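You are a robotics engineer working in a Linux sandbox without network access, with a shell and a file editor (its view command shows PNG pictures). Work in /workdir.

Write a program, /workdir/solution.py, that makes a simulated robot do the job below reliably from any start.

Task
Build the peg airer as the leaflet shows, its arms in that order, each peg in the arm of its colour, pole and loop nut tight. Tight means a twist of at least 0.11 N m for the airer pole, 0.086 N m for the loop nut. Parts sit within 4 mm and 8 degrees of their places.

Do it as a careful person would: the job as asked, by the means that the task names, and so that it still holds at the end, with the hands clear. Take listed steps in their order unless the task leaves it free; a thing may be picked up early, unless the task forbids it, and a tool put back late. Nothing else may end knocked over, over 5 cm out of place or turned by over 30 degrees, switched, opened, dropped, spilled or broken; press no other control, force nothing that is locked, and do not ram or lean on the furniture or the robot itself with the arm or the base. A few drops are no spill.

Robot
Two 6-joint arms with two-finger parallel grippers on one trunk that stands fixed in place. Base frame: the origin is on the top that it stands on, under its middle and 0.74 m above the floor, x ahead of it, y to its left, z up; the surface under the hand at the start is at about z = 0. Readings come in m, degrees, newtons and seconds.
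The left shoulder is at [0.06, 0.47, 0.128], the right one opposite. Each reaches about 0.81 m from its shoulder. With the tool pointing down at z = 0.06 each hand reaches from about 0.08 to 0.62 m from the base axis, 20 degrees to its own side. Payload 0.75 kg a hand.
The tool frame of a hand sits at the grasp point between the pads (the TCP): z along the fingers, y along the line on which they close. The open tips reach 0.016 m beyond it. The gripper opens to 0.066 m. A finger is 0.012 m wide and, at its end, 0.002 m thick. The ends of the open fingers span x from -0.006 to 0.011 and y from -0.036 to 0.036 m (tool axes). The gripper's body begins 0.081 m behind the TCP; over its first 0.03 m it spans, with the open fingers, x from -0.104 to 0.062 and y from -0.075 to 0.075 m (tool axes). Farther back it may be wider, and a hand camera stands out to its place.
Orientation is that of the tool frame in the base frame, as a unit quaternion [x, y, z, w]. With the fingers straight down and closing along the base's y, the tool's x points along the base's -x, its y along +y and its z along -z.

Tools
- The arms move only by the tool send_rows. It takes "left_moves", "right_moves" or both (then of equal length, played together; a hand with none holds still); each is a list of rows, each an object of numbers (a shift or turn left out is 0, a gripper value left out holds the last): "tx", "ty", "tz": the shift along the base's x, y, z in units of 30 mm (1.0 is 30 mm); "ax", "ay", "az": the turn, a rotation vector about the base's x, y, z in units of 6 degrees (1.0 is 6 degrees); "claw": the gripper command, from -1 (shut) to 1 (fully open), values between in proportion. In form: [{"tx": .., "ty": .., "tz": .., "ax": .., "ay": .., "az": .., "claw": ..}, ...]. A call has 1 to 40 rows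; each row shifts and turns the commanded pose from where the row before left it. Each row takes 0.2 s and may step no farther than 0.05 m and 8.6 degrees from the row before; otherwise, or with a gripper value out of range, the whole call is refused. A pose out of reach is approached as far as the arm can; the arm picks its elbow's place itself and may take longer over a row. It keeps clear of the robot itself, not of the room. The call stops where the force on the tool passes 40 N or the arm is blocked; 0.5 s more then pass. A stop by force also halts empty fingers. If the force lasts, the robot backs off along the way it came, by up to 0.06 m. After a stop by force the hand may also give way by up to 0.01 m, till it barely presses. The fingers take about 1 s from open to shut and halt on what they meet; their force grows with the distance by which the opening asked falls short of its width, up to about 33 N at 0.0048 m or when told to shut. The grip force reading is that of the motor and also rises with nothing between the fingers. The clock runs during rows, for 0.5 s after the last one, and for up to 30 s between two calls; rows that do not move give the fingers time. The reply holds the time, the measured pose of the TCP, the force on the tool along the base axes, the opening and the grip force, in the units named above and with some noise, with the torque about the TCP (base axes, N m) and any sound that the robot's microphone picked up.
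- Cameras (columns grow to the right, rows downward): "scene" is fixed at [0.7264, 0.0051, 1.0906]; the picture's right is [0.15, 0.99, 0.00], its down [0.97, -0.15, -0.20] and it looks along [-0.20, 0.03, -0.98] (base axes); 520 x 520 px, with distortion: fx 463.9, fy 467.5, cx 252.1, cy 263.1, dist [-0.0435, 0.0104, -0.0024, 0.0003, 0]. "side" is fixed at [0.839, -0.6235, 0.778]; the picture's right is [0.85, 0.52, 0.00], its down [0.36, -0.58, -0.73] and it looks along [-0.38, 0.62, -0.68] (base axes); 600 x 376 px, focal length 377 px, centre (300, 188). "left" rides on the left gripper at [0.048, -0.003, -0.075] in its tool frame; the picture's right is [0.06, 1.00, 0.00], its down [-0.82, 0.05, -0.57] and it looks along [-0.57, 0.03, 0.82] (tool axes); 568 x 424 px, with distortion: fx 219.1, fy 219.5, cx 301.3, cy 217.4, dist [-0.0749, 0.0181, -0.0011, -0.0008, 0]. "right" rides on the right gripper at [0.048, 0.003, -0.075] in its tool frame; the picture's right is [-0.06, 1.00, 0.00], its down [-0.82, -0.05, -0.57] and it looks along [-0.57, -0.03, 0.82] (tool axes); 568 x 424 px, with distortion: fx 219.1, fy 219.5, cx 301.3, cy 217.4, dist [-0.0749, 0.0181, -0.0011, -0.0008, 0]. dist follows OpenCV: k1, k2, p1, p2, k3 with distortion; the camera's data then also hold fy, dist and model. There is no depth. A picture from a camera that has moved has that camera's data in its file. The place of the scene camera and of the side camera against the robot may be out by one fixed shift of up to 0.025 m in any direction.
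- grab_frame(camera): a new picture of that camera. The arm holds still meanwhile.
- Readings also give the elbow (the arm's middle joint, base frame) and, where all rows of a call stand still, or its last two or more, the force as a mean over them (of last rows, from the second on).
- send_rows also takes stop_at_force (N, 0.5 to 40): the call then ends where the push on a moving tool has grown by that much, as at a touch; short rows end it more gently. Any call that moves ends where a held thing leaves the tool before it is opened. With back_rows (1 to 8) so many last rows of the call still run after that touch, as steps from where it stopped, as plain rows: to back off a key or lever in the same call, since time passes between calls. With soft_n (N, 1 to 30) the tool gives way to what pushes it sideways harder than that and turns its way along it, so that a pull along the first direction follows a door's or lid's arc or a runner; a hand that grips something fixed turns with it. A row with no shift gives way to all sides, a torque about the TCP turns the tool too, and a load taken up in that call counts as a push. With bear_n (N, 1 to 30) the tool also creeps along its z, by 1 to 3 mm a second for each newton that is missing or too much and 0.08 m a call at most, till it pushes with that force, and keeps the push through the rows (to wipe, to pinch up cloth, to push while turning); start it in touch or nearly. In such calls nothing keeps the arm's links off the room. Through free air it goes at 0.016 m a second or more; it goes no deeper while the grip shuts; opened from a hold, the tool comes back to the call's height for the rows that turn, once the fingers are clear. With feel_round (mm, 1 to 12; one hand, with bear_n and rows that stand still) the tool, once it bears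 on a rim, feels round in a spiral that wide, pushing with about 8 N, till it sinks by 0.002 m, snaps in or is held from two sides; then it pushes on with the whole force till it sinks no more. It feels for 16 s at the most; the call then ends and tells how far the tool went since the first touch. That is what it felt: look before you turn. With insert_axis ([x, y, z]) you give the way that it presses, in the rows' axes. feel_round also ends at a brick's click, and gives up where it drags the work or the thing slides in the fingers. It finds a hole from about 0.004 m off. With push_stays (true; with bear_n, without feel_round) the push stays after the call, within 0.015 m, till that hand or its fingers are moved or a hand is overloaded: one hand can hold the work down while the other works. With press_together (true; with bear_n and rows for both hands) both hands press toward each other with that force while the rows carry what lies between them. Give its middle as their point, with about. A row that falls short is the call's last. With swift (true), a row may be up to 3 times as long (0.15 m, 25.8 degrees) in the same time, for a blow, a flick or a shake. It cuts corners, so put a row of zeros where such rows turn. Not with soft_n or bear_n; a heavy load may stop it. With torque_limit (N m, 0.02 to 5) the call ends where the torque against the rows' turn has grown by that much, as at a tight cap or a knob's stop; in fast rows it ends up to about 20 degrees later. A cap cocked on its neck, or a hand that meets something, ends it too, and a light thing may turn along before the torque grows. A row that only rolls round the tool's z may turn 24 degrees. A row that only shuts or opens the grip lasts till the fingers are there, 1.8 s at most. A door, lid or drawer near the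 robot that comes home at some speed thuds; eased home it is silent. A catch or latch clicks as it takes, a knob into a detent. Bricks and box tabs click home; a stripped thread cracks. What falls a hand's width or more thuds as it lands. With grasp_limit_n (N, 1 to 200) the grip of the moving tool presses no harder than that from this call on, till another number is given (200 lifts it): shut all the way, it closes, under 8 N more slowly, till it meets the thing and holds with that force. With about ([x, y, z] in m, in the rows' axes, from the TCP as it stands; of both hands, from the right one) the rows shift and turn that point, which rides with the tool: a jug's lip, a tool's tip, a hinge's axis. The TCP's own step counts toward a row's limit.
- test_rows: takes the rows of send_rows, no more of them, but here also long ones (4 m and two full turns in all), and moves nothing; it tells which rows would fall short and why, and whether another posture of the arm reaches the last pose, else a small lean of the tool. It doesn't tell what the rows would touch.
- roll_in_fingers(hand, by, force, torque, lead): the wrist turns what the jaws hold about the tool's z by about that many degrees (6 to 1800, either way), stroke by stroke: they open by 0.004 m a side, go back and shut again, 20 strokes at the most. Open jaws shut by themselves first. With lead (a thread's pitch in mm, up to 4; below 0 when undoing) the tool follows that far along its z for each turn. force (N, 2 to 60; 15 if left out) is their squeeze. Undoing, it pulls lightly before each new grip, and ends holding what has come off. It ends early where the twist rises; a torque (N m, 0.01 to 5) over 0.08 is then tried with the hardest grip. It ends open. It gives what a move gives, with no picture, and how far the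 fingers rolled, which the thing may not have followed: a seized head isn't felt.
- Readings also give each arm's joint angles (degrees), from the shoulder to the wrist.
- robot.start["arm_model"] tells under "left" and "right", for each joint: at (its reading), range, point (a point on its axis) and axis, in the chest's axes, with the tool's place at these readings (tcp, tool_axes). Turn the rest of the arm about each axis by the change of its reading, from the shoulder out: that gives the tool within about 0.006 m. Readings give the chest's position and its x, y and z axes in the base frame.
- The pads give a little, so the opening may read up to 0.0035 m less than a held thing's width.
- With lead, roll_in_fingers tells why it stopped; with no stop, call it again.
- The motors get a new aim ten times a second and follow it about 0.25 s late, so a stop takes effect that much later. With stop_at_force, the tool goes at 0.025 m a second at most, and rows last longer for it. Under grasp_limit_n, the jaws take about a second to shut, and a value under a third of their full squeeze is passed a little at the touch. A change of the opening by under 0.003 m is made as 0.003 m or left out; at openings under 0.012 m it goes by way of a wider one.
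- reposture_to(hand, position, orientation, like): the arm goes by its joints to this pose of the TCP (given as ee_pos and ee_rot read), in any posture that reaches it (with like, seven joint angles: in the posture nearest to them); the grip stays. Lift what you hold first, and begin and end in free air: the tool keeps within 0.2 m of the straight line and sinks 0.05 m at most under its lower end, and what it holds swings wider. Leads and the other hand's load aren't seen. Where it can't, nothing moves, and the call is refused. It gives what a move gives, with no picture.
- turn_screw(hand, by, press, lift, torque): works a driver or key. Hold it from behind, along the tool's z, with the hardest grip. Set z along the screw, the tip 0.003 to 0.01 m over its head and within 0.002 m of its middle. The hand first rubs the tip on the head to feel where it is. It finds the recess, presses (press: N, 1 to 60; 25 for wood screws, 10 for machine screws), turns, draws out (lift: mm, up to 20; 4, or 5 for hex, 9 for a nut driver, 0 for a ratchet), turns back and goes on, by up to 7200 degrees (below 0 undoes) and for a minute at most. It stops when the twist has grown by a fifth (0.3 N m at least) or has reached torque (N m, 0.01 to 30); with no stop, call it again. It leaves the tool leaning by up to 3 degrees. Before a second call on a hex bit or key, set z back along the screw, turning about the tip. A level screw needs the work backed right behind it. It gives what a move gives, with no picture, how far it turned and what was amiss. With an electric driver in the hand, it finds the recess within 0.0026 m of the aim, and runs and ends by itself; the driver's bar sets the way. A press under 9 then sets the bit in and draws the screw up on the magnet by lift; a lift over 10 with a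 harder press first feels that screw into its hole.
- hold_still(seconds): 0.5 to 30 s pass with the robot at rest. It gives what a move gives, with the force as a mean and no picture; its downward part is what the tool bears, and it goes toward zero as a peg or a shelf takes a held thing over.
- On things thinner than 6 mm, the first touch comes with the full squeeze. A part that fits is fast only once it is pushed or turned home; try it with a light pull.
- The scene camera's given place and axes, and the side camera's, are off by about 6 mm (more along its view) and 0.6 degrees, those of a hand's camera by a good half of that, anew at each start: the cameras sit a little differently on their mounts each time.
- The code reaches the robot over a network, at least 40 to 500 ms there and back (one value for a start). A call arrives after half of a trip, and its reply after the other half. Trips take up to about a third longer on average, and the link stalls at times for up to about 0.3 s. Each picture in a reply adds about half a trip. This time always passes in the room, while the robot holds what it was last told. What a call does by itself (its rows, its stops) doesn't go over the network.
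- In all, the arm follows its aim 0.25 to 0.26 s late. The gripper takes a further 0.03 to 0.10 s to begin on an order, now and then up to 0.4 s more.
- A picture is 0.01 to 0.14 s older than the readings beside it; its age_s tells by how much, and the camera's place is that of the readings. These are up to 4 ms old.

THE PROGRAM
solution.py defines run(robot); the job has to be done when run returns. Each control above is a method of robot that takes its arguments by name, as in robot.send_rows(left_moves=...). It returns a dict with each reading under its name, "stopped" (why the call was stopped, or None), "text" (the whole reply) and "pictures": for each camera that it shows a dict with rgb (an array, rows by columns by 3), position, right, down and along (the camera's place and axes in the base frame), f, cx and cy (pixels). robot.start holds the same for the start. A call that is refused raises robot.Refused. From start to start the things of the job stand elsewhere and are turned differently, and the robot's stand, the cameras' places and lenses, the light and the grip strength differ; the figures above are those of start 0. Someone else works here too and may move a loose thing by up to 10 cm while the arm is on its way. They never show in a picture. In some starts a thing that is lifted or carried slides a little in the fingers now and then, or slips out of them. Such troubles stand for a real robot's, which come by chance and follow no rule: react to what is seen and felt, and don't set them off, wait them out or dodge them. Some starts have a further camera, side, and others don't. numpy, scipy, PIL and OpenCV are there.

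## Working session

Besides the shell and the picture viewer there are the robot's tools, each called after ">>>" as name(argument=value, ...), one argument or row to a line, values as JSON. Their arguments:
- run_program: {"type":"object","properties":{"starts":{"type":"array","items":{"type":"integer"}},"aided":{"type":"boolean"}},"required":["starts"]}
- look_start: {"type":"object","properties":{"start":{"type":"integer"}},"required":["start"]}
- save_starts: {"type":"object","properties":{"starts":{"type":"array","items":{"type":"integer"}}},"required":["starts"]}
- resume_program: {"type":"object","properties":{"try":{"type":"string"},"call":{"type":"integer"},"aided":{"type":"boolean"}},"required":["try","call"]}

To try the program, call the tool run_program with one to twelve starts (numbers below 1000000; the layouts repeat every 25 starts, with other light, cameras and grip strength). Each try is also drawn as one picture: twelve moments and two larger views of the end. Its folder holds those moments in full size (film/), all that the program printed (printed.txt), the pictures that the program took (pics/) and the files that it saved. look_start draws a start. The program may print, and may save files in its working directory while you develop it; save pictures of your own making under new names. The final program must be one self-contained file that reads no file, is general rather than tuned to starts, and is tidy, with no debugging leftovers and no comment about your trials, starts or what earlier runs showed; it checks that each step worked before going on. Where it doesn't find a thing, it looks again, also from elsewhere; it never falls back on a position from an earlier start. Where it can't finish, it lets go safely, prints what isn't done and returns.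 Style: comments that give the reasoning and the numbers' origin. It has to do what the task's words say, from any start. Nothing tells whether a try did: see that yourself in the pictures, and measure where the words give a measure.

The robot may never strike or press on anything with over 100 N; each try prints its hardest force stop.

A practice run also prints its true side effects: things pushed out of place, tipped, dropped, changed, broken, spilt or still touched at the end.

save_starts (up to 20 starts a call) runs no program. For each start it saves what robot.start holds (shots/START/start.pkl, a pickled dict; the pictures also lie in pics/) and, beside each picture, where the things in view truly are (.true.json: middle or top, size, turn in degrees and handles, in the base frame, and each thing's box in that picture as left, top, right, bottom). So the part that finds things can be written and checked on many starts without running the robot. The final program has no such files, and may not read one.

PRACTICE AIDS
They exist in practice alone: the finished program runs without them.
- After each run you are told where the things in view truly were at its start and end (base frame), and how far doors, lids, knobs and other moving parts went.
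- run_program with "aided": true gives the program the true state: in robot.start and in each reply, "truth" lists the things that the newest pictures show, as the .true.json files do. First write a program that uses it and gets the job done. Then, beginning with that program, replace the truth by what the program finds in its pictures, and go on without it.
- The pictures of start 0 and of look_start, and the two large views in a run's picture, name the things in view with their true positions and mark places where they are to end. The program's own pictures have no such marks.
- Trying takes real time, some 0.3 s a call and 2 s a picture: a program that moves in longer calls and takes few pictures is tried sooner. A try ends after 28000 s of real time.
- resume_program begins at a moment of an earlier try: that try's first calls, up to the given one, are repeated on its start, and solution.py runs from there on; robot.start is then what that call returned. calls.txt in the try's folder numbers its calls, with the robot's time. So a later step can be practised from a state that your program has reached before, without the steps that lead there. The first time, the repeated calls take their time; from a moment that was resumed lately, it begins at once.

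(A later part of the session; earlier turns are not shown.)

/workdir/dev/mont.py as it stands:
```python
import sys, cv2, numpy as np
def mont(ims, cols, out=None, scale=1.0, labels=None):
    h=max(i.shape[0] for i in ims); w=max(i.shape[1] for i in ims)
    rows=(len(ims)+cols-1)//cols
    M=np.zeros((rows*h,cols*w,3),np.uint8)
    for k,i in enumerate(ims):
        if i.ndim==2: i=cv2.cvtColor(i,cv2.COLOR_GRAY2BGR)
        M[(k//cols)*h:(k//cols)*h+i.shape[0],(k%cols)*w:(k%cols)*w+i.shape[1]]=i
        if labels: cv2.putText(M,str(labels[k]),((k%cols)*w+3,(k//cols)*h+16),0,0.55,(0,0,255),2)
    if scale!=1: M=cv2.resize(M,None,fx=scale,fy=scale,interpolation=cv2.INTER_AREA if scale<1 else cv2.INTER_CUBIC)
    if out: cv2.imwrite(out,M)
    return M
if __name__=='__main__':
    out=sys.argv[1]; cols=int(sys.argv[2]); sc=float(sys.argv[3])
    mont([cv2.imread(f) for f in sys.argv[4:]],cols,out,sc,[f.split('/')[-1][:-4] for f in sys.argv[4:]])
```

View /workdir/runs/003_start0/film.png

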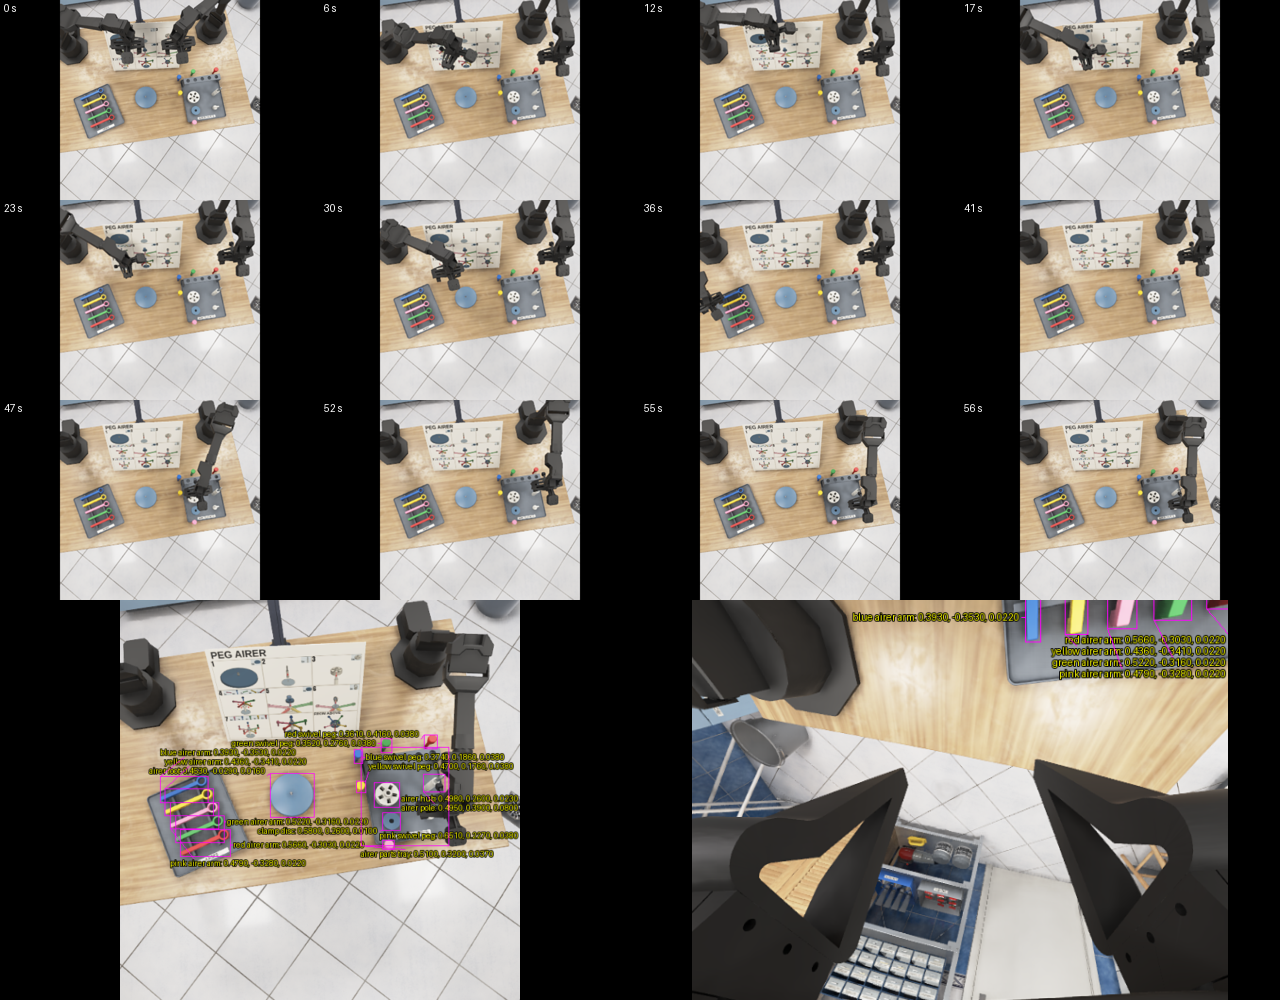

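```bash
cd /workdir; python3 - <<'E'
import pickle, numpy as np
from scipy.spatial.transform import Rotation as Rot
np.set_printoptions(precision=4,suppress=True,linewidth=200)
for s in (0,7,2):
  d=pickle.load(open(f'shots/{s}/start.pkl','rb'))
  for h in ('left','right'):
    m=d['arm_model'][h]
    P=np.array(m['point']); A=np.array(m['axis']); tcp=np.array(m['tcp']); T=np.array(m['tool_axes']).T
    q=np.array([0,0,0,0,0,0,0.])
    for j in range(6,-1,-1):
        if j==2: continue
        R=Rot.from_rotvec(A[j]/np.linalg.norm(A[j])*np.radians(q[j]-m['at'][j])).as_matrix()
        for k in range(j+1,7): P[k]=P[j]+R@(P[k]-P[j]); A[k]=R@A[k]
        tcp=P[j]+R@(tcp-P[j]); T=R@T
    print(s,h); print(np.c_[P,A]); print(tcp); print(T)
    print(np.linalg.norm(P[3]-P[1]),np.linalg.norm(P[5]-P[3]),np.linalg.norm(tcp-P[5]), np.degrees(np.arctan2(*(P[3]-P[1])[[0,2]])),np.degrees(np.arctan2(*(P[5]-P[3])[[0,2]])),np.degrees(np.arctan2(*(tcp-P[5])[[0,2]])))
E
```

```text
0 left
[[ 0.06    0.47   -0.048   0.      0.     -1.    ]
 [ 0.06    0.47    0.      0.0001  1.      0.    ]
 [ 0.06    0.47    0.      0.      0.      0.    ]
 [ 0.1195  0.4699  0.3     0.0001  1.     -0.    ]
 [ 0.1195  0.4699  0.5     0.      0.0001 -1.    ]
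 [ 0.1195  0.47    0.6     0.      1.      0.    ]
 [ 0.1196  0.47    0.7047  0.      0.     -1.    ]]
[0.1195 0.47   0.7997]
[[ 1.      0.0008 -0.0008]
 [-0.0007  1.     -0.    ]
 [ 0.0008  0.      1.    ]]
0.3058440125292631 0.30003563121911997 0.19971639512546996 11.226744072763728 -0.002323681429949801 -0.011680552392974488
0 right
[[ 0.06   -0.47   -0.048   0.      0.      1.    ]
 [ 0.06   -0.47    0.     -0.      1.      0.    ]
 [ 0.06   -0.47    0.      0.      0.      0.    ]
 [ 0.1195 -0.47    0.3001 -0.      1.      0.    ]
 [ 0.1196 -0.47    0.5     0.     -0.0001  1.    ]
 [ 0.1196 -0.4701  0.6    -0.      1.      0.0001]
 [ 0.1196 -0.47    0.7048  0.0001 -0.0001  1.    ]]
[ 0.1195 -0.47    0.7998]
[[ 1.     -0.0009 -0.0007]
 [ 0.0009  1.     -0.0001]
 [ 0.0008  0.0001  1.    ]]
0.30593170806570547 0.29995978061036516 0.19972232578596094 11.220166777728878 0.006757588788366194 -0.021984911112326862
7 left
[[ 0.06    0.47   -0.048   0.      0.     -1.    ]
 [ 0.06    0.47    0.      0.      1.      0.    ]
 [ 0.06    0.47    0.      0.      0.      0.    ]
 [ 0.1196  0.47    0.3     0.      1.      0.    ]
 [ 0.1196  0.47    0.5    -0.      0.0001 -1.    ]
 [ 0.1195  0.47    0.6     0.0001  1.      0.    ]
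 [ 0.1196  0.47    0.7047  0.0001  0.     -1.    ]]
[0.1194 0.47   0.7997]
[[ 1.      0.0008 -0.0009]
 [-0.0009  1.     -0.    ]
 [ 0.0009  0.      1.    ]]
0.30585481850054286 0.299985783000847 0.19971746940255236 11.234078923001588 -0.008623129842032146 -0.037073250179707015
7 right
[[ 0.06   -0.47   -0.048   0.      0.      1.    ]
 [ 0.06   -0.47   -0.      0.0001  1.      0.    ]
 [ 0.06   -0.47   -0.      0.      0.      0.    ]
 [ 0.1195 -0.47    0.3     0.0001  1.      0.    ]
 [ 0.1195 -0.47    0.5     0.     -0.      1.    ]
 [ 0.1195 -0.4701  0.6     0.      1.     -0.    ]
 [ 0.1195 -0.47    0.7047 -0.0001  0.      1.    ]]
[ 0.1195 -0.47    0.7997]
[[ 1.     -0.0008 -0.0009]
 [ 0.0008  1.      0.    ]
 [ 0.0009 -0.0001  1.    ]]
0.30586707897385745 0.30000648326880924 0.19970763630828886 11.222929748660762 -0.0005404946466247954 -0.02196482612089876
2 left
[[ 0.06    0.47   -0.048   0.      0.     -1.    ]
 [ 0.06    0.47    0.      0.0001  1.      0.    ]
 [ 0.06    0.47    0.      0.      0.      0.    ]
 [ 0.1196  0.4699  0.3001  0.0001  1.      0.    ]
 [ 0.1196  0.47    0.5001 -0.     -0.     -1.    ]
 [ 0.1196  0.47    0.6     0.0002  1.      0.    ]
 [ 0.1196  0.47    0.7047 -0.0001 -0.     -1.    ]]
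[0.1196 0.47   0.7997]
[[ 1.      0.0011 -0.0007]
 [-0.0011  1.      0.    ]
 [ 0.0007 -0.      1.    ]]
0.3059059495988922 0.29996924842198375 0.1997113293053787 11.227291083765568 0.015971498210623804 -0.013919419262570355
2 right
[[ 0.06   -0.47   -0.048   0.      0.      1.    ]
 [ 0.06   -0.47    0.     -0.0001  1.      0.    ]
 [ 0.06   -0.47    0.      0.      0.      0.    ]
 [ 0.1196 -0.47    0.3    -0.0001  1.      0.    ]
 [ 0.1196 -0.47    0.5     0.     -0.0001  1.    ]
 [ 0.1196 -0.4701  0.6    -0.0001  1.      0.    ]
 [ 0.1195 -0.47    0.7047 -0.     -0.      1.    ]]
[ 0.1194 -0.47    0.7997]
[[ 1.     -0.0009 -0.0008]
 [ 0.0009  1.     -0.    ]
 [ 0.0009  0.0001  1.    ]]
0.30585470406714366 0.2999602307014518 0.19971781530405114 11.23429345418681 -0.002411696186649154 -0.05489417760602564
```

```bash
cd /workdir; cat > dev/base0.py <<'E'
import numpy as np, pickle, cv2
from scipy.spatial.transform import Rotation as Rot
np.set_printoptions(precision=4, suppress=True, linewidth=200)
DOWN = np.array([[-1.,0,0],[0,1,0],[0,0,-1]])
def rz(d):
    c,s=np.cos(np.radians(d)),np.sin(np.radians(d)); return np.array([[c,-s,0],[s,c,0],[0,0,1]])
def ry(d):
    c,s=np.cos(np.radians(d)),np.sin(np.radians(d)); return np.array([[c,0,s],[0,1,0],[-s,0,c]])
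def rx(d):
    c,s=np.cos(np.radians(d)),np.sin(np.radians(d)); return np.array([[1,0,0],[0,c,-s],[0,s,c]])
SH={'left':np.array([0.06,0.47,0.128]),'right':np.array([0.06,-0.47,0.128])}
UP=np.array([0.05955,0,0.3]); FORE=0.3; HAND=0.1997
LO=np.array([-175,-104,2,-175,-105,-175.]); HI=np.array([175,70,178,175,126,175.])
def fk(h,q,full=False):
    R0=rz(q[0]); R1=R0@ry(q[1]); e=SH[h]+R1@UP; R2=R1@ry(q[2]); w=e+R2[:,2]*FORE
    R3=R2@rz(q[3]); R4=R3@ry(q[4]); R=R4@rz(q[5]); p=w+R[:,2]*HAND
    if full: return p,R,[SH[h],SH[h],e,w,w,w],[R0[:,2],R1[:,1],R2[:,1],R3[:,2],R4[:,1],R[:,2]]
    return p,R
def jac(h,q):
    p,R,P,A=fk(h,q,True)
    return np.array([np.r_[np.cross(a,p-o),a] for o,a in zip(P,A)]).T
def ik(h,p,R,near=None):
    w=p-R[:,2]*HAND-SH[h]; q0=np.degrees(np.arctan2(w[1],w[0])); d=np.linalg.norm(w); a=np.linalg.norm(UP); off=np.degrees(np.arctan2(UP[0],UP[2]))
    c=(d*d-a*a-FORE**2)/(2*a*FORE)
    if c>1: return None
    b=np.arccos(c); q2=np.degrees(b)+off
    q1=np.degrees(np.arctan2(np.hypot(w[0],w[1]),w[2])-np.arctan2(FORE*np.sin(b),a+FORE*np.cos(b)))-off
    M=(rz(q0)@ry(q1+q2)).T@R
    sols=[]
    for s in (1,-1):
        q4=s*np.degrees(np.arccos(np.clip(M[2,2],-1,1))); q3=np.degrees(np.arctan2(s*M[1,2],s*M[0,2])); q5=np.degrees(np.arctan2(s*M[2,1],-s*M[2,0]))
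        sols.append(np.array([q0,q1,q2,q3,q4,q5]))
    if near is None: return min(sols,key=lambda q:abs(q[3]))
    return min(sols,key=lambda q:abs(q[3]-near[3]))
def pose(h,p,tilt=0,roll=0,side=0):
    "tool leaning out from the shoulder by tilt, rolled about its z"
    d=np.array(p)-SH[h]; az=np.degrees(np.arctan2(d[1],d[0]))
    return rz(az)@rx(side)@ry(-tilt)@DOWN@rz(roll)
LOG=[]
class H:
    def __init__(s, robot, name):
        s.r=robot; s.n=name; s.last=robot.start
        if name+'_ee_pos' not in s.last: s.last=robot.hold_still(seconds=0.5)
        s.p=s.pos(); s.R=s.rot(); s.qc=ik(name,s.p,s.R,s.q())
    def pos(s): return np.array(s.last[s.n+'_ee_pos'])
    def rot(s): return Rot.from_quat(s.last[s.n+'_ee_rot']).as_matrix()
    def q(s):
        g=-1 if s.n=='left' else 1
        return np.array(s.last[s.n+'_joint angles'])[[0,1,3,4,5,6]]*[g,1,1,g,1,g]
    def F(s): return np.r_[s.last[s.n+'_ft_force'],s.last[s.n+'_moment']]
    def tau(s): return jac(s.n,s.q()).T@s.F()
    def send(s,poses,claw=None,hold=0,v=True,**kw):
        rows=[]
        for p,R in poses:
            d=p-s.p; rv=Rot.from_matrix(R@s.R.T).as_rotvec(degrees=True)
            row=dict(zip(['tx','ty','tz','ax','ay','az'],map(float,list(d/0.03)+list(rv/6))))
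            if claw is not None: row['claw']=claw
            rows.append(row); s.p=p; s.R=R
            q=ik(s.n,p,R,s.qc)
            if q is None: print('UNREACH',p)
            else: s.qc=q
        rows+=[{'tx':0.0}]*hold
        for i in range(0,len(rows),40):
            s.last=s.r.send_rows(**{s.n+'_moves':rows[i:i+40]},**kw)
            LOG.append(dict(s.last,tag='move',hand=s.n,qc=s.qc.copy()))
            if s.last['stopped']: break
        if v: s.say()
        return s.last
    def go(s,p=None,R=None,claw=None,step=0.03,rstep=8,**kw):
        p=s.p if p is None else np.array(p,float); R=s.R if R is None else R
        d=p-s.p; rv=Rot.from_matrix(R@s.R.T).as_rotvec(degrees=True)
        n=max(1,int(np.ceil(max(np.linalg.norm(d)/step,np.linalg.norm(rv)/rstep))))
        return s.send([(s.p+d*k/n,Rot.from_rotvec(rv*k/n,degrees=True).as_matrix()@s.R) for k in range(1,n+1)],claw,**kw)
    def goq(s,q,claw=None,step=0.03,**kw):
        q=np.array(q,float); n=1
        assert (q>LO).all() and (q<HI).all(),q
        while True:
            P=[fk(s.n,s.qc+(q-s.qc)*k/n) for k in range(n+1)]
            if all(np.linalg.norm(a[0]-b[0])<step and Rot.from_matrix(a[1]@b[1].T).magnitude()<np.radians(8) for a,b in zip(P,P[1:])): break
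            n+=1
        return s.send(P[1:],claw,**kw)
    def to(s,p,tilt=0,roll=0,side=0,R=None,**kw):
        p=np.array(p,float)
        q=ik(s.n,p,pose(s.n,p,tilt,roll,side) if R is None else R)
        if q is None or not ((q>LO).all() and (q<HI).all()): print('NO IK',p,tilt,roll,q); return
        return s.goq(q,**kw)
    def grip(s,w,**kw):
        s.last=s.r.send_rows(**{s.n+'_moves':[{'claw':float(np.clip(w/0.033-1,-1,1))}]},**kw); s.say()
    def say(s):
        L=s.last
        print(s.n,'t',L['clock'],'cmd',s.p,'err',((s.pos()-s.p)*1000).round(1),'dq',(s.q()-s.qc).round(2),'tau',s.tau().round(2),'F',L[s.n+'_ft_force'],'w',L[s.n+'_gripper_width'],'g',L[s.n+'_grasp_force'],'q',s.q(),L['stopped'],{k:v for k,v in L.items() if not k.startswith(('left','right','chest','text','pictures','truth','stopped','clock'))})
def snap(robot,cam,tag=''):
    r=robot.grab_frame(camera=cam); r['tag']=tag or 'pic'; LOG.append(r); return r
def dump(): pickle.dump(LOG,open('log.pkl','wb'))
E
python3 - <<'E'
import sys; sys.path.insert(0,'dev')
from base0 import *
d=pickle.load(open('shots/0/start.pkl','rb'))
for h,g in (('left',-1),('right',1)):
    q=np.array(d['arm_model'][h]['at'])[[0,1,3,4,5,6]]*[g,1,1,g,1,g]
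    p,R=fk(h,q); print(p,d[h+'_ee_pos'],q,ik(h,p,R))
for p in ([0.22,-0.1,0.24],[0.22,0.03,0.24],[0.275,0.03,0.14],[0.31,0.03,0.07]):
  for yaw in (150,160,170,180):
    for t in (10,20,30):
        print(p,yaw,t,ik('right',np.array(p),rx(t)@rz(yaw)@DOWN))
E
```

```text
[0.3134 0.1666 0.2682] [0.3134, 0.1667, 0.2683] [-50.12   8.33  71.75  -0.02 100.66 -50.15] [-50.12   8.33  71.75  -0.02 100.66 -50.15]
[ 0.2804 -0.0732  0.2668] [0.2807, -0.0733, 0.2669] [ 60.88  22.25  51.62   0.16 106.98  60.8 ] [ 60.88  22.25  51.62   0.16 106.98  60.8 ]
[0.22, -0.1, 0.24] 150 10 [ 64.4917   2.3409  85.4912   4.3195  83.1451 -85.6855]
[0.22, -0.1, 0.24] 150 20 [ 62.0616  -3.4255  94.0683   9.7124  71.7791 -89.5527]
[0.22, -0.1, 0.24] 150 30 [ 59.3633  -8.476  102.4048  16.9787  60.7557 -95.6377]
[0.22, -0.1, 0.24] 160 10 [ 64.4917   2.3409  85.4912   4.3195  83.1451 -95.6855]
[0.22, -0.1, 0.24] 160 20 [ 62.0616  -3.4255  94.0683   9.7124  71.7791 -99.5527]
[0.22, -0.1, 0.24] 160 30 [  59.3633   -8.476   102.4048   16.9787   60.7557 -105.6377]
[0.22, -0.1, 0.24] 170 10 [  64.4917    2.3409   85.4912    4.3195   83.1451 -105.6855]
[0.22, -0.1, 0.24] 170 20 [  62.0616   -3.4255   94.0683    9.7124   71.7791 -109.5527]
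[0.22, -0.1, 0.24] 170 30 [  59.3633   -8.476   102.4048   16.9787   60.7557 -115.6377]
[0.22, -0.1, 0.24] 180 10 [  64.4917    2.3409   85.4912    4.3195   83.1451 -115.6855]
[0.22, -0.1, 0.24] 180 20 [  62.0616   -3.4255   94.0683    9.7124   71.7791 -119.5527]
[0.22, -0.1, 0.24] 180 30 [  59.3633   -8.476   102.4048   16.9787   60.7557 -125.6377]
[0.22, 0.03, 0.24] 150 10 [ 71.0246  30.3221  44.2574   3.2544  95.9443 -78.3699]
[0.22, 0.03, 0.24] 150 20 [ 69.6638  21.0229  61.1243   6.9527  79.0877 -80.5245]
[0.22, 0.03, 0.24] 150 30 [ 68.206   14.1488  74.208   11.9253  63.9447 -84.3998]
[0.22, 0.03, 0.24] 160 10 [ 71.0246  30.3221  44.2574   3.2544  95.9443 -88.3699]
[0.22, 0.03, 0.24] 160 20 [ 69.6638  21.0229  61.1243   6.9527  79.0877 -90.5245]
[0.22, 0.03, 0.24] 160 30 [ 68.206   14.1488  74.208   11.9253  63.9447 -94.3998]
[0.22, 0.03, 0.24] 170 10 [ 71.0246  30.3221  44.2574   3.2544  95.9443 -98.3699]
[0.22, 0.03, 0.24] 170 20 [  69.6638   21.0229   61.1243    6.9527   79.0877 -100.5245]
[0.22, 0.03, 0.24] 170 30 [  68.206    14.1488   74.208    11.9253   63.9447 -104.3998]
[0.22, 0.03, 0.24] 180 10 [  71.0246   30.3221   44.2574    3.2544   95.9443 -108.3699]
[0.22, 0.03, 0.24] 180 20 [  69.6638   21.0229   61.1243    6.9527   79.0877 -110.5245]
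[0.22, 0.03, 0.24] 180 30 [  68.206    14.1488   74.208    11.9253   63.9447 -114.3998]
[0.275, 0.03, 0.14] 150 10 [ 65.2009  32.8589  59.2475   4.2576  78.8297 -85.293 ]
[0.275, 0.03, 0.14] 150 20 [ 63.5252  26.0986  72.2498   9.7723  63.9379 -89.4068]
[0.275, 0.03, 0.14] 150 30 [ 61.7509  21.0693  83.1303  17.9268  50.2507 -96.6406]
[0.275, 0.03, 0.14] 160 10 [ 65.2009  32.8589  59.2475   4.2576  78.8297 -95.293 ]
[0.275, 0.03, 0.14] 160 20 [ 63.5252  26.0986  72.2498   9.7723  63.9379 -99.4068]
[0.275, 0.03, 0.14] 160 30 [  61.7509   21.0693   83.1303   17.9268   50.2507 -106.6406]
[0.275, 0.03, 0.14] 170 10 [  65.2009   32.8589   59.2475    4.2576   78.8297 -105.293 ]
[0.275, 0.03, 0.14] 170 20 [  63.5252   26.0986   72.2498    9.7723   63.9379 -109.4068]
[0.275, 0.03, 0.14] 170 30 [  61.7509   21.0693   83.1303   17.9268   50.2507 -116.6406]
[0.275, 0.03, 0.14] 180 10 [  65.2009   32.8589   59.2475    4.2576   78.8297 -115.293 ]
[0.275, 0.03, 0.14] 180 20 [  63.5252   26.0986   72.2498    9.7723   63.9379 -119.4068]
[0.275, 0.03, 0.14] 180 30 [  61.7509   21.0693   83.1303   17.9268   50.2507 -126.6406]
[0.31, 0.03, 0.07] 150 10 [ 61.7526  38.6732  62.5402   5.0165  70.0281 -89.6006]
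[0.31, 0.03, 0.07] 150 20 [ 59.9245  32.8385  74.6415  11.9852  55.628  -95.3886]
[0.31, 0.03, 0.07] 150 30 [  58.0043   28.7711   84.6732   22.9443   42.8116 -105.6684]
[0.31, 0.03, 0.07] 160 10 [ 61.7526  38.6732  62.5402   5.0165  70.0281 -99.6006]
[0.31, 0.03, 0.07] 160 20 [  59.9245   32.8385   74.6415   11.9852   55.628  -105.3886]
[0.31, 0.03, 0.07] 160 30 [  58.0043   28.7711   84.6732   22.9443   42.8116 -115.6684]
[0.31, 0.03, 0.07] 170 10 [  61.7526   38.6732   62.5402    5.0165   70.0281 -109.6006]
[0.31, 0.03, 0.07] 170 20 [  59.9245   32.8385   74.6415   11.9852   55.628  -115.3886]
[0.31, 0.03, 0.07] 170 30 [  58.0043   28.7711   84.6732   22.9443   42.8116 -125.6684]
[0.31, 0.03, 0.07] 180 10 [  61.7526   38.6732   62.5402    5.0165   70.0281 -119.6006]
[0.31, 0.03, 0.07] 180 20 [  59.9245   32.8385   74.6415   11.9852   55.628  -125.3886]
[0.31, 0.03, 0.07] 180 30 [  58.0043   28.7711   84.6732   22.9443   42.8116 -135.6684]
```

```bash
cd /workdir; cat dev/base0.py > solution.py; cat >> solution.py <<'E'
def run(robot):
    L=H(robot,'left'); R=H(robot,'right')
    L.to([0.36,0.45,0.25])
    O=rx(15)@rz(174)@DOWN
    for (x,z) in ((0.30,0.27),(0.19,0.235),(0.245,0.15),(0.31,0.07)):
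        for y in (-0.12,0.01):
            R.to([x+0.1*y,y,z],R=O); snap(robot,'right')
    R.to([0.36,-0.1,0.2],10,90)
    R.to([0.44,-0.04,0.07],10); snap(robot,'right')
    R.to([0.43,-0.055,0.03],35,170); snap(robot,'right')
    R.to([0.42,-0.1,0.15],10,0)
    R.to([0.48,-0.33,0.12],R=rz(106)@DOWN); snap(robot,'right')
    R.to([0.495,-0.39,0.065],R=rz(106)@DOWN); snap(robot,'right')
    R.to([0.39,-0.42,0.06],R=rz(16)@DOWN); snap(robot,'right')
    R.to([0.34,-0.43,0.035],R=rz(16)@ry(-20)@DOWN); snap(robot,'right')
    R.to([0.32,-0.37,0.035],R=rz(16)@ry(-20)@DOWN); snap(robot,'right')
    R.to([0.30,-0.45,0.25])
    O=rx(-15)@rz(-186)@DOWN
    L.to([0.36,0.25,0.27],R=O)
    for (x,z) in ((0.19,0.235),(0.245,0.15),(0.31,0.07)):
        y=0.13
        L.to([x+0.1*y,y,z],R=O); snap(robot,'left')
    L.to([0.33,0.13,0.2],R=O)
    L.to([0.45,0.26,0.22]); snap(robot,'left')
    L.to([0.498,0.26,0.12]); snap(robot,'left')
    L.to([0.498,0.26,0.065]); snap(robot,'left')
    L.to([0.58,0.26,0.045]); snap(robot,'left')
    L.to([0.52,0.26,0.2])
    L.to([0.495,0.39,0.19]); snap(robot,'left')
    L.to([0.57,0.38,0.2]);
    L.to([0.58,0.38,0.1]); snap(robot,'left')
    L.to([0.57,0.38,0.2]);
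    L.to([0.3,0.5,0.28]);
    snap(robot,'scene'); snap(robot,'side')
    dump()
E
```

```text
(no output)
```

>>> run_program(
  starts=[0],
  aided=true,
)

```text
start 0: the program ran to its end; ended at 91 s after 60 calls; force stops 2, the hardest at 56 N; side effects: none; picture: runs/004_start0/film.png
truly, at the start (base frame, m): airer foot middle [0.453, -0.029, 0.016], turned 98.0 degrees; airer hub middle [0.498, 0.26, 0.023], turned 90.0 degrees; red airer arm middle [0.566, -0.303, 0.022], turned 106.0 degrees; red swivel peg middle [0.361, 0.416, 0.038], turned 125.0 degrees; yellow airer arm middle [0.436, -0.341, 0.022], turned 106.0 degrees; yellow swivel peg middle [0.47, 0.176, 0.038], turned -161.0 degrees; green airer arm middle [0.522, -0.316, 0.022], turned 106.0 degrees; green swivel peg middle [0.352, 0.276, 0.038], turned -100.0 degrees; blue airer arm middle [0.393, -0.353, 0.022], turned 106.0 degrees; blue swivel peg middle [0.374, 0.186, 0.038], turned 95.0 degrees; pink airer arm middle [0.479, -0.328, 0.022], turned 106.0 degrees; pink swivel peg middle [0.651, 0.227, 0.038], turned 109.0 degrees; clamp disc middle [0.58, 0.26, 0.01], turned 90.0 degrees; airer pole middle [0.495, 0.39, 0.08], turned 90.0 degrees; loop nut middle [0.58, 0.38, 0.029], turned 90.0 degrees; airer leaflet middle [0.175, 0.01, 0.133], turned 84.0 degrees
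truly, at the end (base frame, m): airer foot middle [0.452, -0.026, 0.016], turned 96.0 degrees; airer hub middle [0.498, 0.26, 0.023], turned 90.0 degrees; red airer arm middle [0.566, -0.303, 0.022], turned 106.0 degrees; red swivel peg middle [0.361, 0.416, 0.038], turned 125.0 degrees; yellow airer arm middle [0.436, -0.341, 0.022], turned 106.0 degrees; yellow swivel peg middle [0.47, 0.176, 0.038], turned -161.0 degrees; green airer arm middle [0.522, -0.316, 0.022], turned 106.0 degrees; green swivel peg middle [0.352, 0.276, 0.038], turned -100.0 degrees; blue airer arm middle [0.393, -0.353, 0.022], turned 106.0 degrees; blue swivel peg middle [0.374, 0.186, 0.038], turned 95.0 degrees; pink airer arm middle [0.479, -0.328, 0.022], turned 106.0 degrees; pink swivel peg middle [0.651, 0.227, 0.038], turned 109.0 degrees; clamp disc middle [0.58, 0.26, 0.01], turned 90.0 degrees; airer pole middle [0.495, 0.39, 0.08], turned 90.0 degrees; loop nut middle [0.58, 0.38, 0.029], turned 90.0 degrees; airer arm tray middle [0.492, -0.328, 0.012], turned 106.0 degrees
55.    6.7 114.7  -9. ] None {'stops so far': '2, the hardest at 56 N'}
left t 76.0 cmd [0.498 0.26  0.12 ] err [-77.  -16.  121.7] dq [ -9.38 -13.69  -2.16   6.3   15.86 -10.2 ] tau [-0.54 -1.46 -1.48 -0.08 -0.18  0.02] F [1.1, -2.2, 4.6] w 0.0659 g 0.1 q [-35.   13.4  70.    6.3  96.6 -10.2] None {'stops so far': '2, the hardest at 56 N'}
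left t 77.3 cmd [0.498 0.26  0.065] err [-76.1 -15.6 120.9] dq [ -9.18 -16.52   2.46   6.2   14.25 -11.3 ] tau [-0.21 -1.93 -1.78  0.07 -0.15  0.02] F [1.3, -1.4, 5.3] w 0.0659 g 0.1 q [-34.8  13.3  80.9   6.2  86.  -11.3] None {'stops so far': '2, the hardest at 56 N'}
left t 79.0 cmd [0.58  0.26  0.045] err [-78.4 -12.3 115. ] dq [ -7.21 -19.8   13.25   6.1    6.84  -9.  ] tau [ 0.11  1.93  4.66 -0.14  2.96 -0.01] F [-14.3, 7.5, -5.5] w 0.0659 g 0.1 q [-29.2  28.4  62.5   6.1  89.4  -9. ] None {'stops so far': '2, the hardest at 56 N'}
left t 81.2 cmd [0.52 0.26 0.2 ] err [-69.5 -16.3  98.2] dq [-8.36 -5.76 -9.63  7.1  17.49 -7.4 ] tau [ 0.11  2.46  1.32 -0.1  -0.29  0.04] F [0.4, 0.2, -5.8] w 0.0659 g 0.0 q [-32.9  26.3  38.9   7.1 116.9  -7.4] None {'stops so far': '2, the hardest at 56 N'}
left t 82.8 cmd [0.495 0.39  0.19 ] err [-71.3 -17.8 110.9] dq [ -7.98 -10.23  -6.89   6.6   18.61  -7.8 ] tau [-0.01 -0.35 -3.66  0.29 -2.48  0.01] F [13.4, -3.7, 8.0] w 0.0659 g 0.1 q [-18.4   6.3  68.3   6.6 106.9  -7.8] None {'stops so far': '2, the hardest at 56 N'}
left t 84.7 cmd [0.57 0.38 0.2 ] err [-76.6 -16.4 116.4] dq [ -6.49 -11.    -4.61   6.9   15.51  -4.7 ] tau [-0.03  2.39  4.38 -0.27  3.39  0.07] F [-17.4, 4.4, -13.4] w 0.0659 g 0.0 q [-16.5  25.1  36.9   6.9 117.9  -4.7] None {'stops so far': '2, the hardest at 56 N'}
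left t 86.1 cmd [0.58 0.38 0.1 ] err [-71.5 -16.  102.9] dq [ -6.18 -15.54   6.47   6.3   10.77  -7.1 ] tau [-0.91 -0.59 -4.61 -0.06 -3.51  0.03] F [17.8, -6.2, 4.8] w 0.0659 g 0.1 q [-16.   21.8  65.    6.3  94.9  -7.1] None {'stops so far': '2, the hardest at 56 N'}
left t 87.8 cmd [0.57 0.38 0.2 ] err [-74.3 -14.6 117.1] dq [ -6.19 -10.6   -5.51   6.9   15.71  -5.1 ] tau [ 0.33  2.55  4.43 -0.14  3.43  0.04] F [-17.1, 5.0, -13.6] w 0.0659 g 0.1 q [-16.2  25.5  36.    6.9 118.1  -5.1] None {'stops so far': '2, the hardest at 56 N'}
left t 90.9 cmd [0.3  0.5  0.28] err [-68.2 -14.1 119.3] dq [ -9.03  -3.74 -21.75   7.6   25.39  -6.1 ] tau [-0.44 -0.07 -2.46 -0.16 -1.41  0.02] F [5.9, -1.7, 8.5] w 0.0659 g 0.1 q [ -1.9 -25.1  79.9   7.6 125.1  -6.1] None {'stops so far': '2, the hardest at 56 N'}
```

```bash
cd /workdir; head -30 runs/004_start0/printed.txt | cut -c1-400; ls runs/004_start0/pics/*.png | tr '\n' ' '; python3 dev/mont.py v/a.png 3 1 $(ls runs/004_start0/pics/*right.png | sed -n 2,10p);  python3 dev/mont.py v/b.png 3 1 $(ls runs/004_start0/pics/*right.png | sed -n 11,20p) $(ls runs/004_start0/pics/*left.png | sed -n 2,7p)
```

```text
left t 2.8 cmd [0.36 0.45 0.25] err [ 0.2 -0.5 -1.1] dq [ 0.51  0.62 -0.5  -0.9   0.77  0.4 ] tau [-0.03  0.01 -3.12  0.01 -1.78 -0.04] F [10.3, -0.9, 5.0] w 0.0659 g 0.0 q [ -3.3 -10.4  97.5  -0.9  93.8   0.4] None {}
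right t 8.1 cmd [ 0.288 -0.12   0.27 ] err [ 1.7  2.1 -5.2] dq [ 0.09  2.95 -3.14 -0.37  3.76  0.55] tau [-0.07 -0.69 -4.51  0.31 -2.91  0.03] F [8.7, 12.9, 7.6] w 0.0659 g 0.1 q [  52.7    6.5   75.8    8.7   89.3 -120.6] None {}
right t 10.3 cmd [0.301 0.01  0.27 ] err [ 0.1 -1.6  1.8] dq [-0.13  4.29 -8.63  0.2   6.46  0.44] tau [ 0.35  2.29  3.61  0.05  3.56 -0.04] F [-8.4, -15.3, -9.4] w 0.0659 g 0.1 q [  60.5   37.9   24.6    7.6  106.4 -110.8] None {}
right t 13.1 cmd [ 0.178 -0.12   0.235] err [ 2.3  2.3 -1.8] dq [-0.52  2.72 -3.12  0.45  3.82 -0.13] tau [-0.39 -0.66 -4.33  0.16 -2.41 -0.01] F [5.3, 11.7, 6.3] w 0.0659 g 0.0 q [  67.9   -4.6   95.2    6.1   78.9 -106.5] None {}
right t 15.1 cmd [0.191 0.01  0.235] err [ 0.3 -4.4  4.1] dq [-0.49  0.91 -2.46  0.62  3.79 -0.13] tau [ 0.12  2.35  5.42 -0.13  3.4   0.  ] F [-4.8, -16.3, -9.2] w 0.0659 g 0.1 q [  72.5   19.    63.1    5.    85.8 -101.2] None {}
right t 17.1 cmd [ 0.233 -0.12   0.15 ] err [-1.6 -0.3 -3. ] dq [ 0.31  2.03 -2.3  -0.57  3.74  0.48] tau [-0.42 -0.67 -4.47  0.03 -2.43 -0.03] F [7.0, 11.5, 3.2] w 0.0659 g 0.0 q [  60.2    1.6  104.7    8.    64.4 -117. ] None {}
right t 19.2 cmd [0.246 0.01  0.15 ] err [-0.7 -4.4  2. ] dq [-0.23  0.65 -1.75  0.05  3.48 -0.23] tau [-0.26  1.67  5.06 -0.34  3.1  -0.02] F [-5.6, -15.7, -4.7] w 0.0659 g 0.0 q [  66.3   23.1   73.4    6.4   72.2 -109.3] None {}
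right t 21.4 cmd [ 0.298 -0.12   0.07 ] err [-4.1 -1.4 -7. ] dq [ 0.38  1.96 -1.89 -0.74  3.51  0.82] tau [-0.4  -0.09 -4.33  0.15 -2.51 -0.01] F [9.1, 11.6, -1.2] w 0.0659 g 0.0 q [  51.8   13.8  105.5   11.5   53.1 -128.8] None {}
right t 23.4 cmd [0.311 0.01  0.07 ] err [-3.3 -6.6  0.3] dq [-0.13 -0.03 -0.3   0.13  2.66 -0.16] tau [ 0.61  1.38  4.74 -0.06  2.96 -0.03] F [-8.6, -14.0, -1.4] w 0.0659 g 0.1 q [  59.5   32.    74.7    8.8   62.9 -118. ] None {}
right t 29.9 cmd [ 0.36 -0.1   0.2 ] err [ -1.8   1.4 -15.5] dq [ 0.54  1.43  0.71 -0.6  -0.14  0.  ] tau [ 0.13  3.13  2.12  0.09 -0.1  -0.  ] F [-0.4, -0.1, -7.4] w 0.0659 g 0.0 q [51.5 17.8 74.8 -0.6 79.4 90. ] None {}
right t 32.7 cmd [ 0.44 -0.04  0.07] err [-5.8 -3.9  2. ] dq [-0.23 -1.05  1.5   1.4   0.45 -0.6 ] tau [0.37 2.44 5.58 0.04 3.91 0.03] F [-13.4, -14.2, -2.4] w 0.0659 g 0.1 q [48.3 40.3 59.2  1.4 71.4 -0.6] None {}
right t 38.1 cmd [ 0.43  -0.055  0.03 ] err [ 5.5 -5.4  5.8] dq [-0.18 -0.47 -0.84 -4.5   2.11  1.7 ] tau [-2.5  -4.74 -6.12 -0.73 -2.34 -0.37] F [11.8, 5.1, 7.2] w 0.0654 g 0.0 q [ 48.1  27.8  95.5  -4.5  22.5 171.7] None {}
right t 43.4 cmd [ 0.42 -0.1   0.15] err [ -2.7  -1.5 -18.3] dq [-0.38  1.64  0.58  1.3   0.39 -0.6 ] tau [0.26 3.62 2.82 0.   0.43 0.  ] F [-2.3, -1.6, -7.7] w 0.0659 g 0.1 q [45.4 27.1 70.2  1.3 75.3 -0.6] None {}
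right t 45.9 cmd [ 0.48 -0.33  0.12] err [-0.5 -0.1 -9.8] dq [-0.33  2.54 -1.98  0.7   2.63 -0.33] tau [ 0.37 -0.1  -4.14  0.2  -3.35  0.05] F [13.8, 5.6, -1.2] w 0.0659 g 0.1 q [ 18.1  21.1  83.7   0.7  78.4 -87.9] None {}
right t 47.4 cmd [ 0.495 -0.39   0.065] err [-2.6 -1.1  9.1] dq [-0.32 -0.19 -1.58  0.6   3.27 -0.52] tau [ 0.36 -2.16 -2.12  0.29 -0.31  0.05] F [3.0, 1.5, 5.2] w 0.0659 g 0.1 q [ 10.1  21.7  90.    0.6  69.8 -96.1] None {}
right t 50.7 cmd [ 0.39 -0.42  0.06] err [-2.5  0.2  0.6] dq [-0.62  0.5  -0.8   1.4   2.01 -2.12] tau [ 0.1   0.24 -3.16 -0.01 -1.86 -0.08] F [10.9, 1.7, -1.9] w 0.0659 g 0.0 q [  8.    4.8 117.8   1.4  59.1  -9.5] None {}
right t 52.2 cmd [ 0.34  -0.43   0.035] err [-0.5  0.9  5.1] dq [-1.04 -0.31 -1.44  2.67  3.52 -3.33] tau [ 0.47 -0.46 -3.42  0.25 -1.47 -0.05] F [9.5, 2.8, -0.5] w 0.0659 g 0.0 q [  4.6 -11.1 144.1  10.8  29.3 -20.4] None {}
right t 53.7 cmd [ 0.32  -0.37   0.035] err [-1.  -3.1  3.9] dq [-1.87 -0.81 -0.53  4.6   2.03 -5.66] tau [-0.26 -0.2  -3.16 -0.05 -1.4   0.03] F [9.4, 2.6, -1.1] w 0.0659 g 0.0 q [ 20.8 -12.5 145.9  -0.7  27.5   5.4] None {}
right t 56.6 cmd [ 0.3  -0.45  0.25] err [ 0.2 -2.5 -1.9] dq [-1.46  0.73 -0.23  1.1   0.7  -1.6 ] tau [ 0.05  1.57  1.91 -0.04 -0.34  0.04] F [0.2, 0.4, -7.5] w 0.0659 g 0.1 q [  3.3 -21.5 107.9   1.1  94.8  -1.6] None {}
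left t 61.9 cmd [0.36 0.25 0.27] err [-2.9  4.   2.3] dq [-0.11  0.62 -1.41  0.95  2.82 -0.93] tau [-0.16  1.03  3.7   0.43  2.33 -0.02] F [-8.2, 5.5, -6.0] w 0.0659 g 0.1 q [-29.4  -2.   85.  -12.1  91.6 155.2] None {}
left t 64.0 cmd [0.203 0.13  0.235] err [ 1.1 -1.6 -3.6] dq [ 0.22  2.33 -2.31 -0.28  2.99  0.1 ] tau [ 0.35 -0.2  -3.69 -0.12 -2.29  0.  ] F [5.6, -10.6, 4.5] w 0.0659 g 0.1 q [-63.4  -4.8  95.8  -7.1  78.6 123.4] None {}
left t 65.9 cmd [0.258 0.13  0.15 ] err [-20.   -4.   33.5] dq [-1.78 -2.66 -3.23 -1.6   5.9  -2.47] tau [-0.19  1.09  3.57  0.22  1.71  0.01] F [-4.6, 7.7, -4.7] w 0.0659 g 0.1 q [-57.3  -2.2 102.7 -11.2  67.4 131.7] stopped in row 4 (left hand): the force on the tool passed its limit at 49 N (the readings are from after the stop); the commanded pose is now the measured one {'stops so far': '1, t
left t 67.5 cmd [0.323 0.13  0.07 ] err [-74.7 -14.6 115. ] dq [ -7.37 -14.66  -2.81  -2.92  13.24 -13.24] tau [ 0.68  0.48  0.21 -0.22  0.38 -0.44] F [1.5, -0.2, 0.7] w 0.0659 g 0.2 q [-55.   -1.4 102.5 -15.9  64.2 132.4] stopped in row 4 (left hand): the force on the tool passed its limit at 56 N (the readings are from after the stop); the commanded pose is now the measured one {'stops so far': 
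left t 69.4 cmd [0.33 0.13 0.2 ] err [-77.7 -13.8 115.3] dq [ -7.92  -7.58 -11.49  -3.01  14.28 -13.12] tau [-0.02  1.27  4.03  0.45  2.36  0.  ] F [-5.3, 9.5, -8.7] w 0.0659 g 0.0 q [-54.8  -0.5  76.3 -13.6  88.6 127.9] None {'stops so far': '2, the hardest at 56 N'}
left t 74.3 cmd [0.45 0.26 0.22] err [-76.8 -15.6 117.5] dq [-10.6   -6.2  -14.04   6.7   20.55  -9.  ] tau [-0.23  2.    4.27 -0.41  2.39  0.04] F [-11.0, 7.4, -13.0] w 0.0659 g 0.1 q [-38.9  10.6  55.    6.7 114.7  -9. ] None {'stops so far': '2, the hardest at 56 N'}
left t 76.0 cmd [0.498 0.26  0.12 ] err [-77.  -16.  121.7] dq [ -9.38 -13.69  -2.16   6.3   15.86 -10.2 ] tau [-0.54 -1.46 -1.48 -0.08 -0.18  0.02] F [1.1, -2.2, 4.6] w 0.0659 g 0.1 q [-35.   13.4  70.    6.3  96.6 -10.2] None {'stops so far': '2, the hardest at 56 N'}
left t 77.3 cmd [0.498 0.26  0.065] err [-76.1 -15.6 120.9] dq [ -9.18 -16.52   2.46   6.2   14.25 -11.3 ] tau [-0.21 -1.93 -1.78  0.07 -0.15  0.02] F [1.3, -1.4, 5.3] w 0.0659 g 0.1 q [-34.8  13.3  80.9   6.2  86.  -11.3] None {'stops so far': '2, the hardest at 56 N'}
left t 79.0 cmd [0.58  0.26  0.045] err [-78.4 -12.3 115. ] dq [ -7.21 -19.8   13.25   6.1    6.84  -9.  ] tau [ 0.11  1.93  4.66 -0.14  2.96 -0.01] F [-14.3, 7.5, -5.5] w 0.0659 g 0.1 q [-29.2  28.4  62.5   6.1  89.4  -9. ] None {'stops so far': '2, the hardest at 56 N'}
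left t 81.2 cmd [0.52 0.26 0.2 ] err [-69.5 -16.3  98.2] dq [-8.36 -5.76 -9.63  7.1  17.49 -7.4 ] tau [ 0.11  2.46  1.32 -0.1  -0.29  0.04] F [0.4, 0.2, -5.8] w 0.0659 g 0.0 q [-32.9  26.3  38.9   7.1 116.9  -7.4] None {'stops so far': '2, the hardest at 56 N'}
left t 82.8 cmd [0.495 0.39  0.19 ] err [-71.3 -17.8 110.9] dq [ -7.98 -10.23  -6.89   6.6   18.61  -7.8 ] tau [-0.01 -0.35 -3.66  0.29 -2.48  0.01] F [13.4, -3.7, 8.0] w 0.0659 g 0.1 q [-18.4   6.3  68.3   6.6 106.9  -7.8] None {'stops so far': '2, the hardest at 56 N'}
runs/004_start0/pics/000_left.png runs/004_start0/pics/000_right.png runs/004_start0/pics/000_scene.png runs/004_start0/pics/000_side.png runs/004_start0/pics/004_right.png runs/004_start0/pics/006_right.png runs/004_start0/pics/009_right.png runs/004_start0/pics/011_right.png runs/004_start0/pics/013_right.png runs/004_start0/pics/016_right.png runs/004_start0/pics/018_right.png runs/004_start0/pics/020_right.png runs/004_start0/pics/024_right.png runs/004_start0/pics/027_right.png runs/004_start0/pics/031_right.png runs/004_start0/pics/033_right.png runs/004_start0/pics/036_right.png runs/004_start0/pics/038_right.png runs/004_start0/pics/040_right.png runs/004_start0/pics/046_left.png runs/004_start0/pics/048_left.png runs/004_start0/pics/051_left.png runs/004_start0/pics/055_left.png runs/004_start0/pics/057_left.png runs/004_start0/pics/059_left.png runs/004_start0/pics/061_left.png runs/004_start0/pics/065_left.png runs/004_start0/pics/068_left.png runs/004_start0/pics/072_scene.png runs/004_start0/pics/073_side.png 
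```

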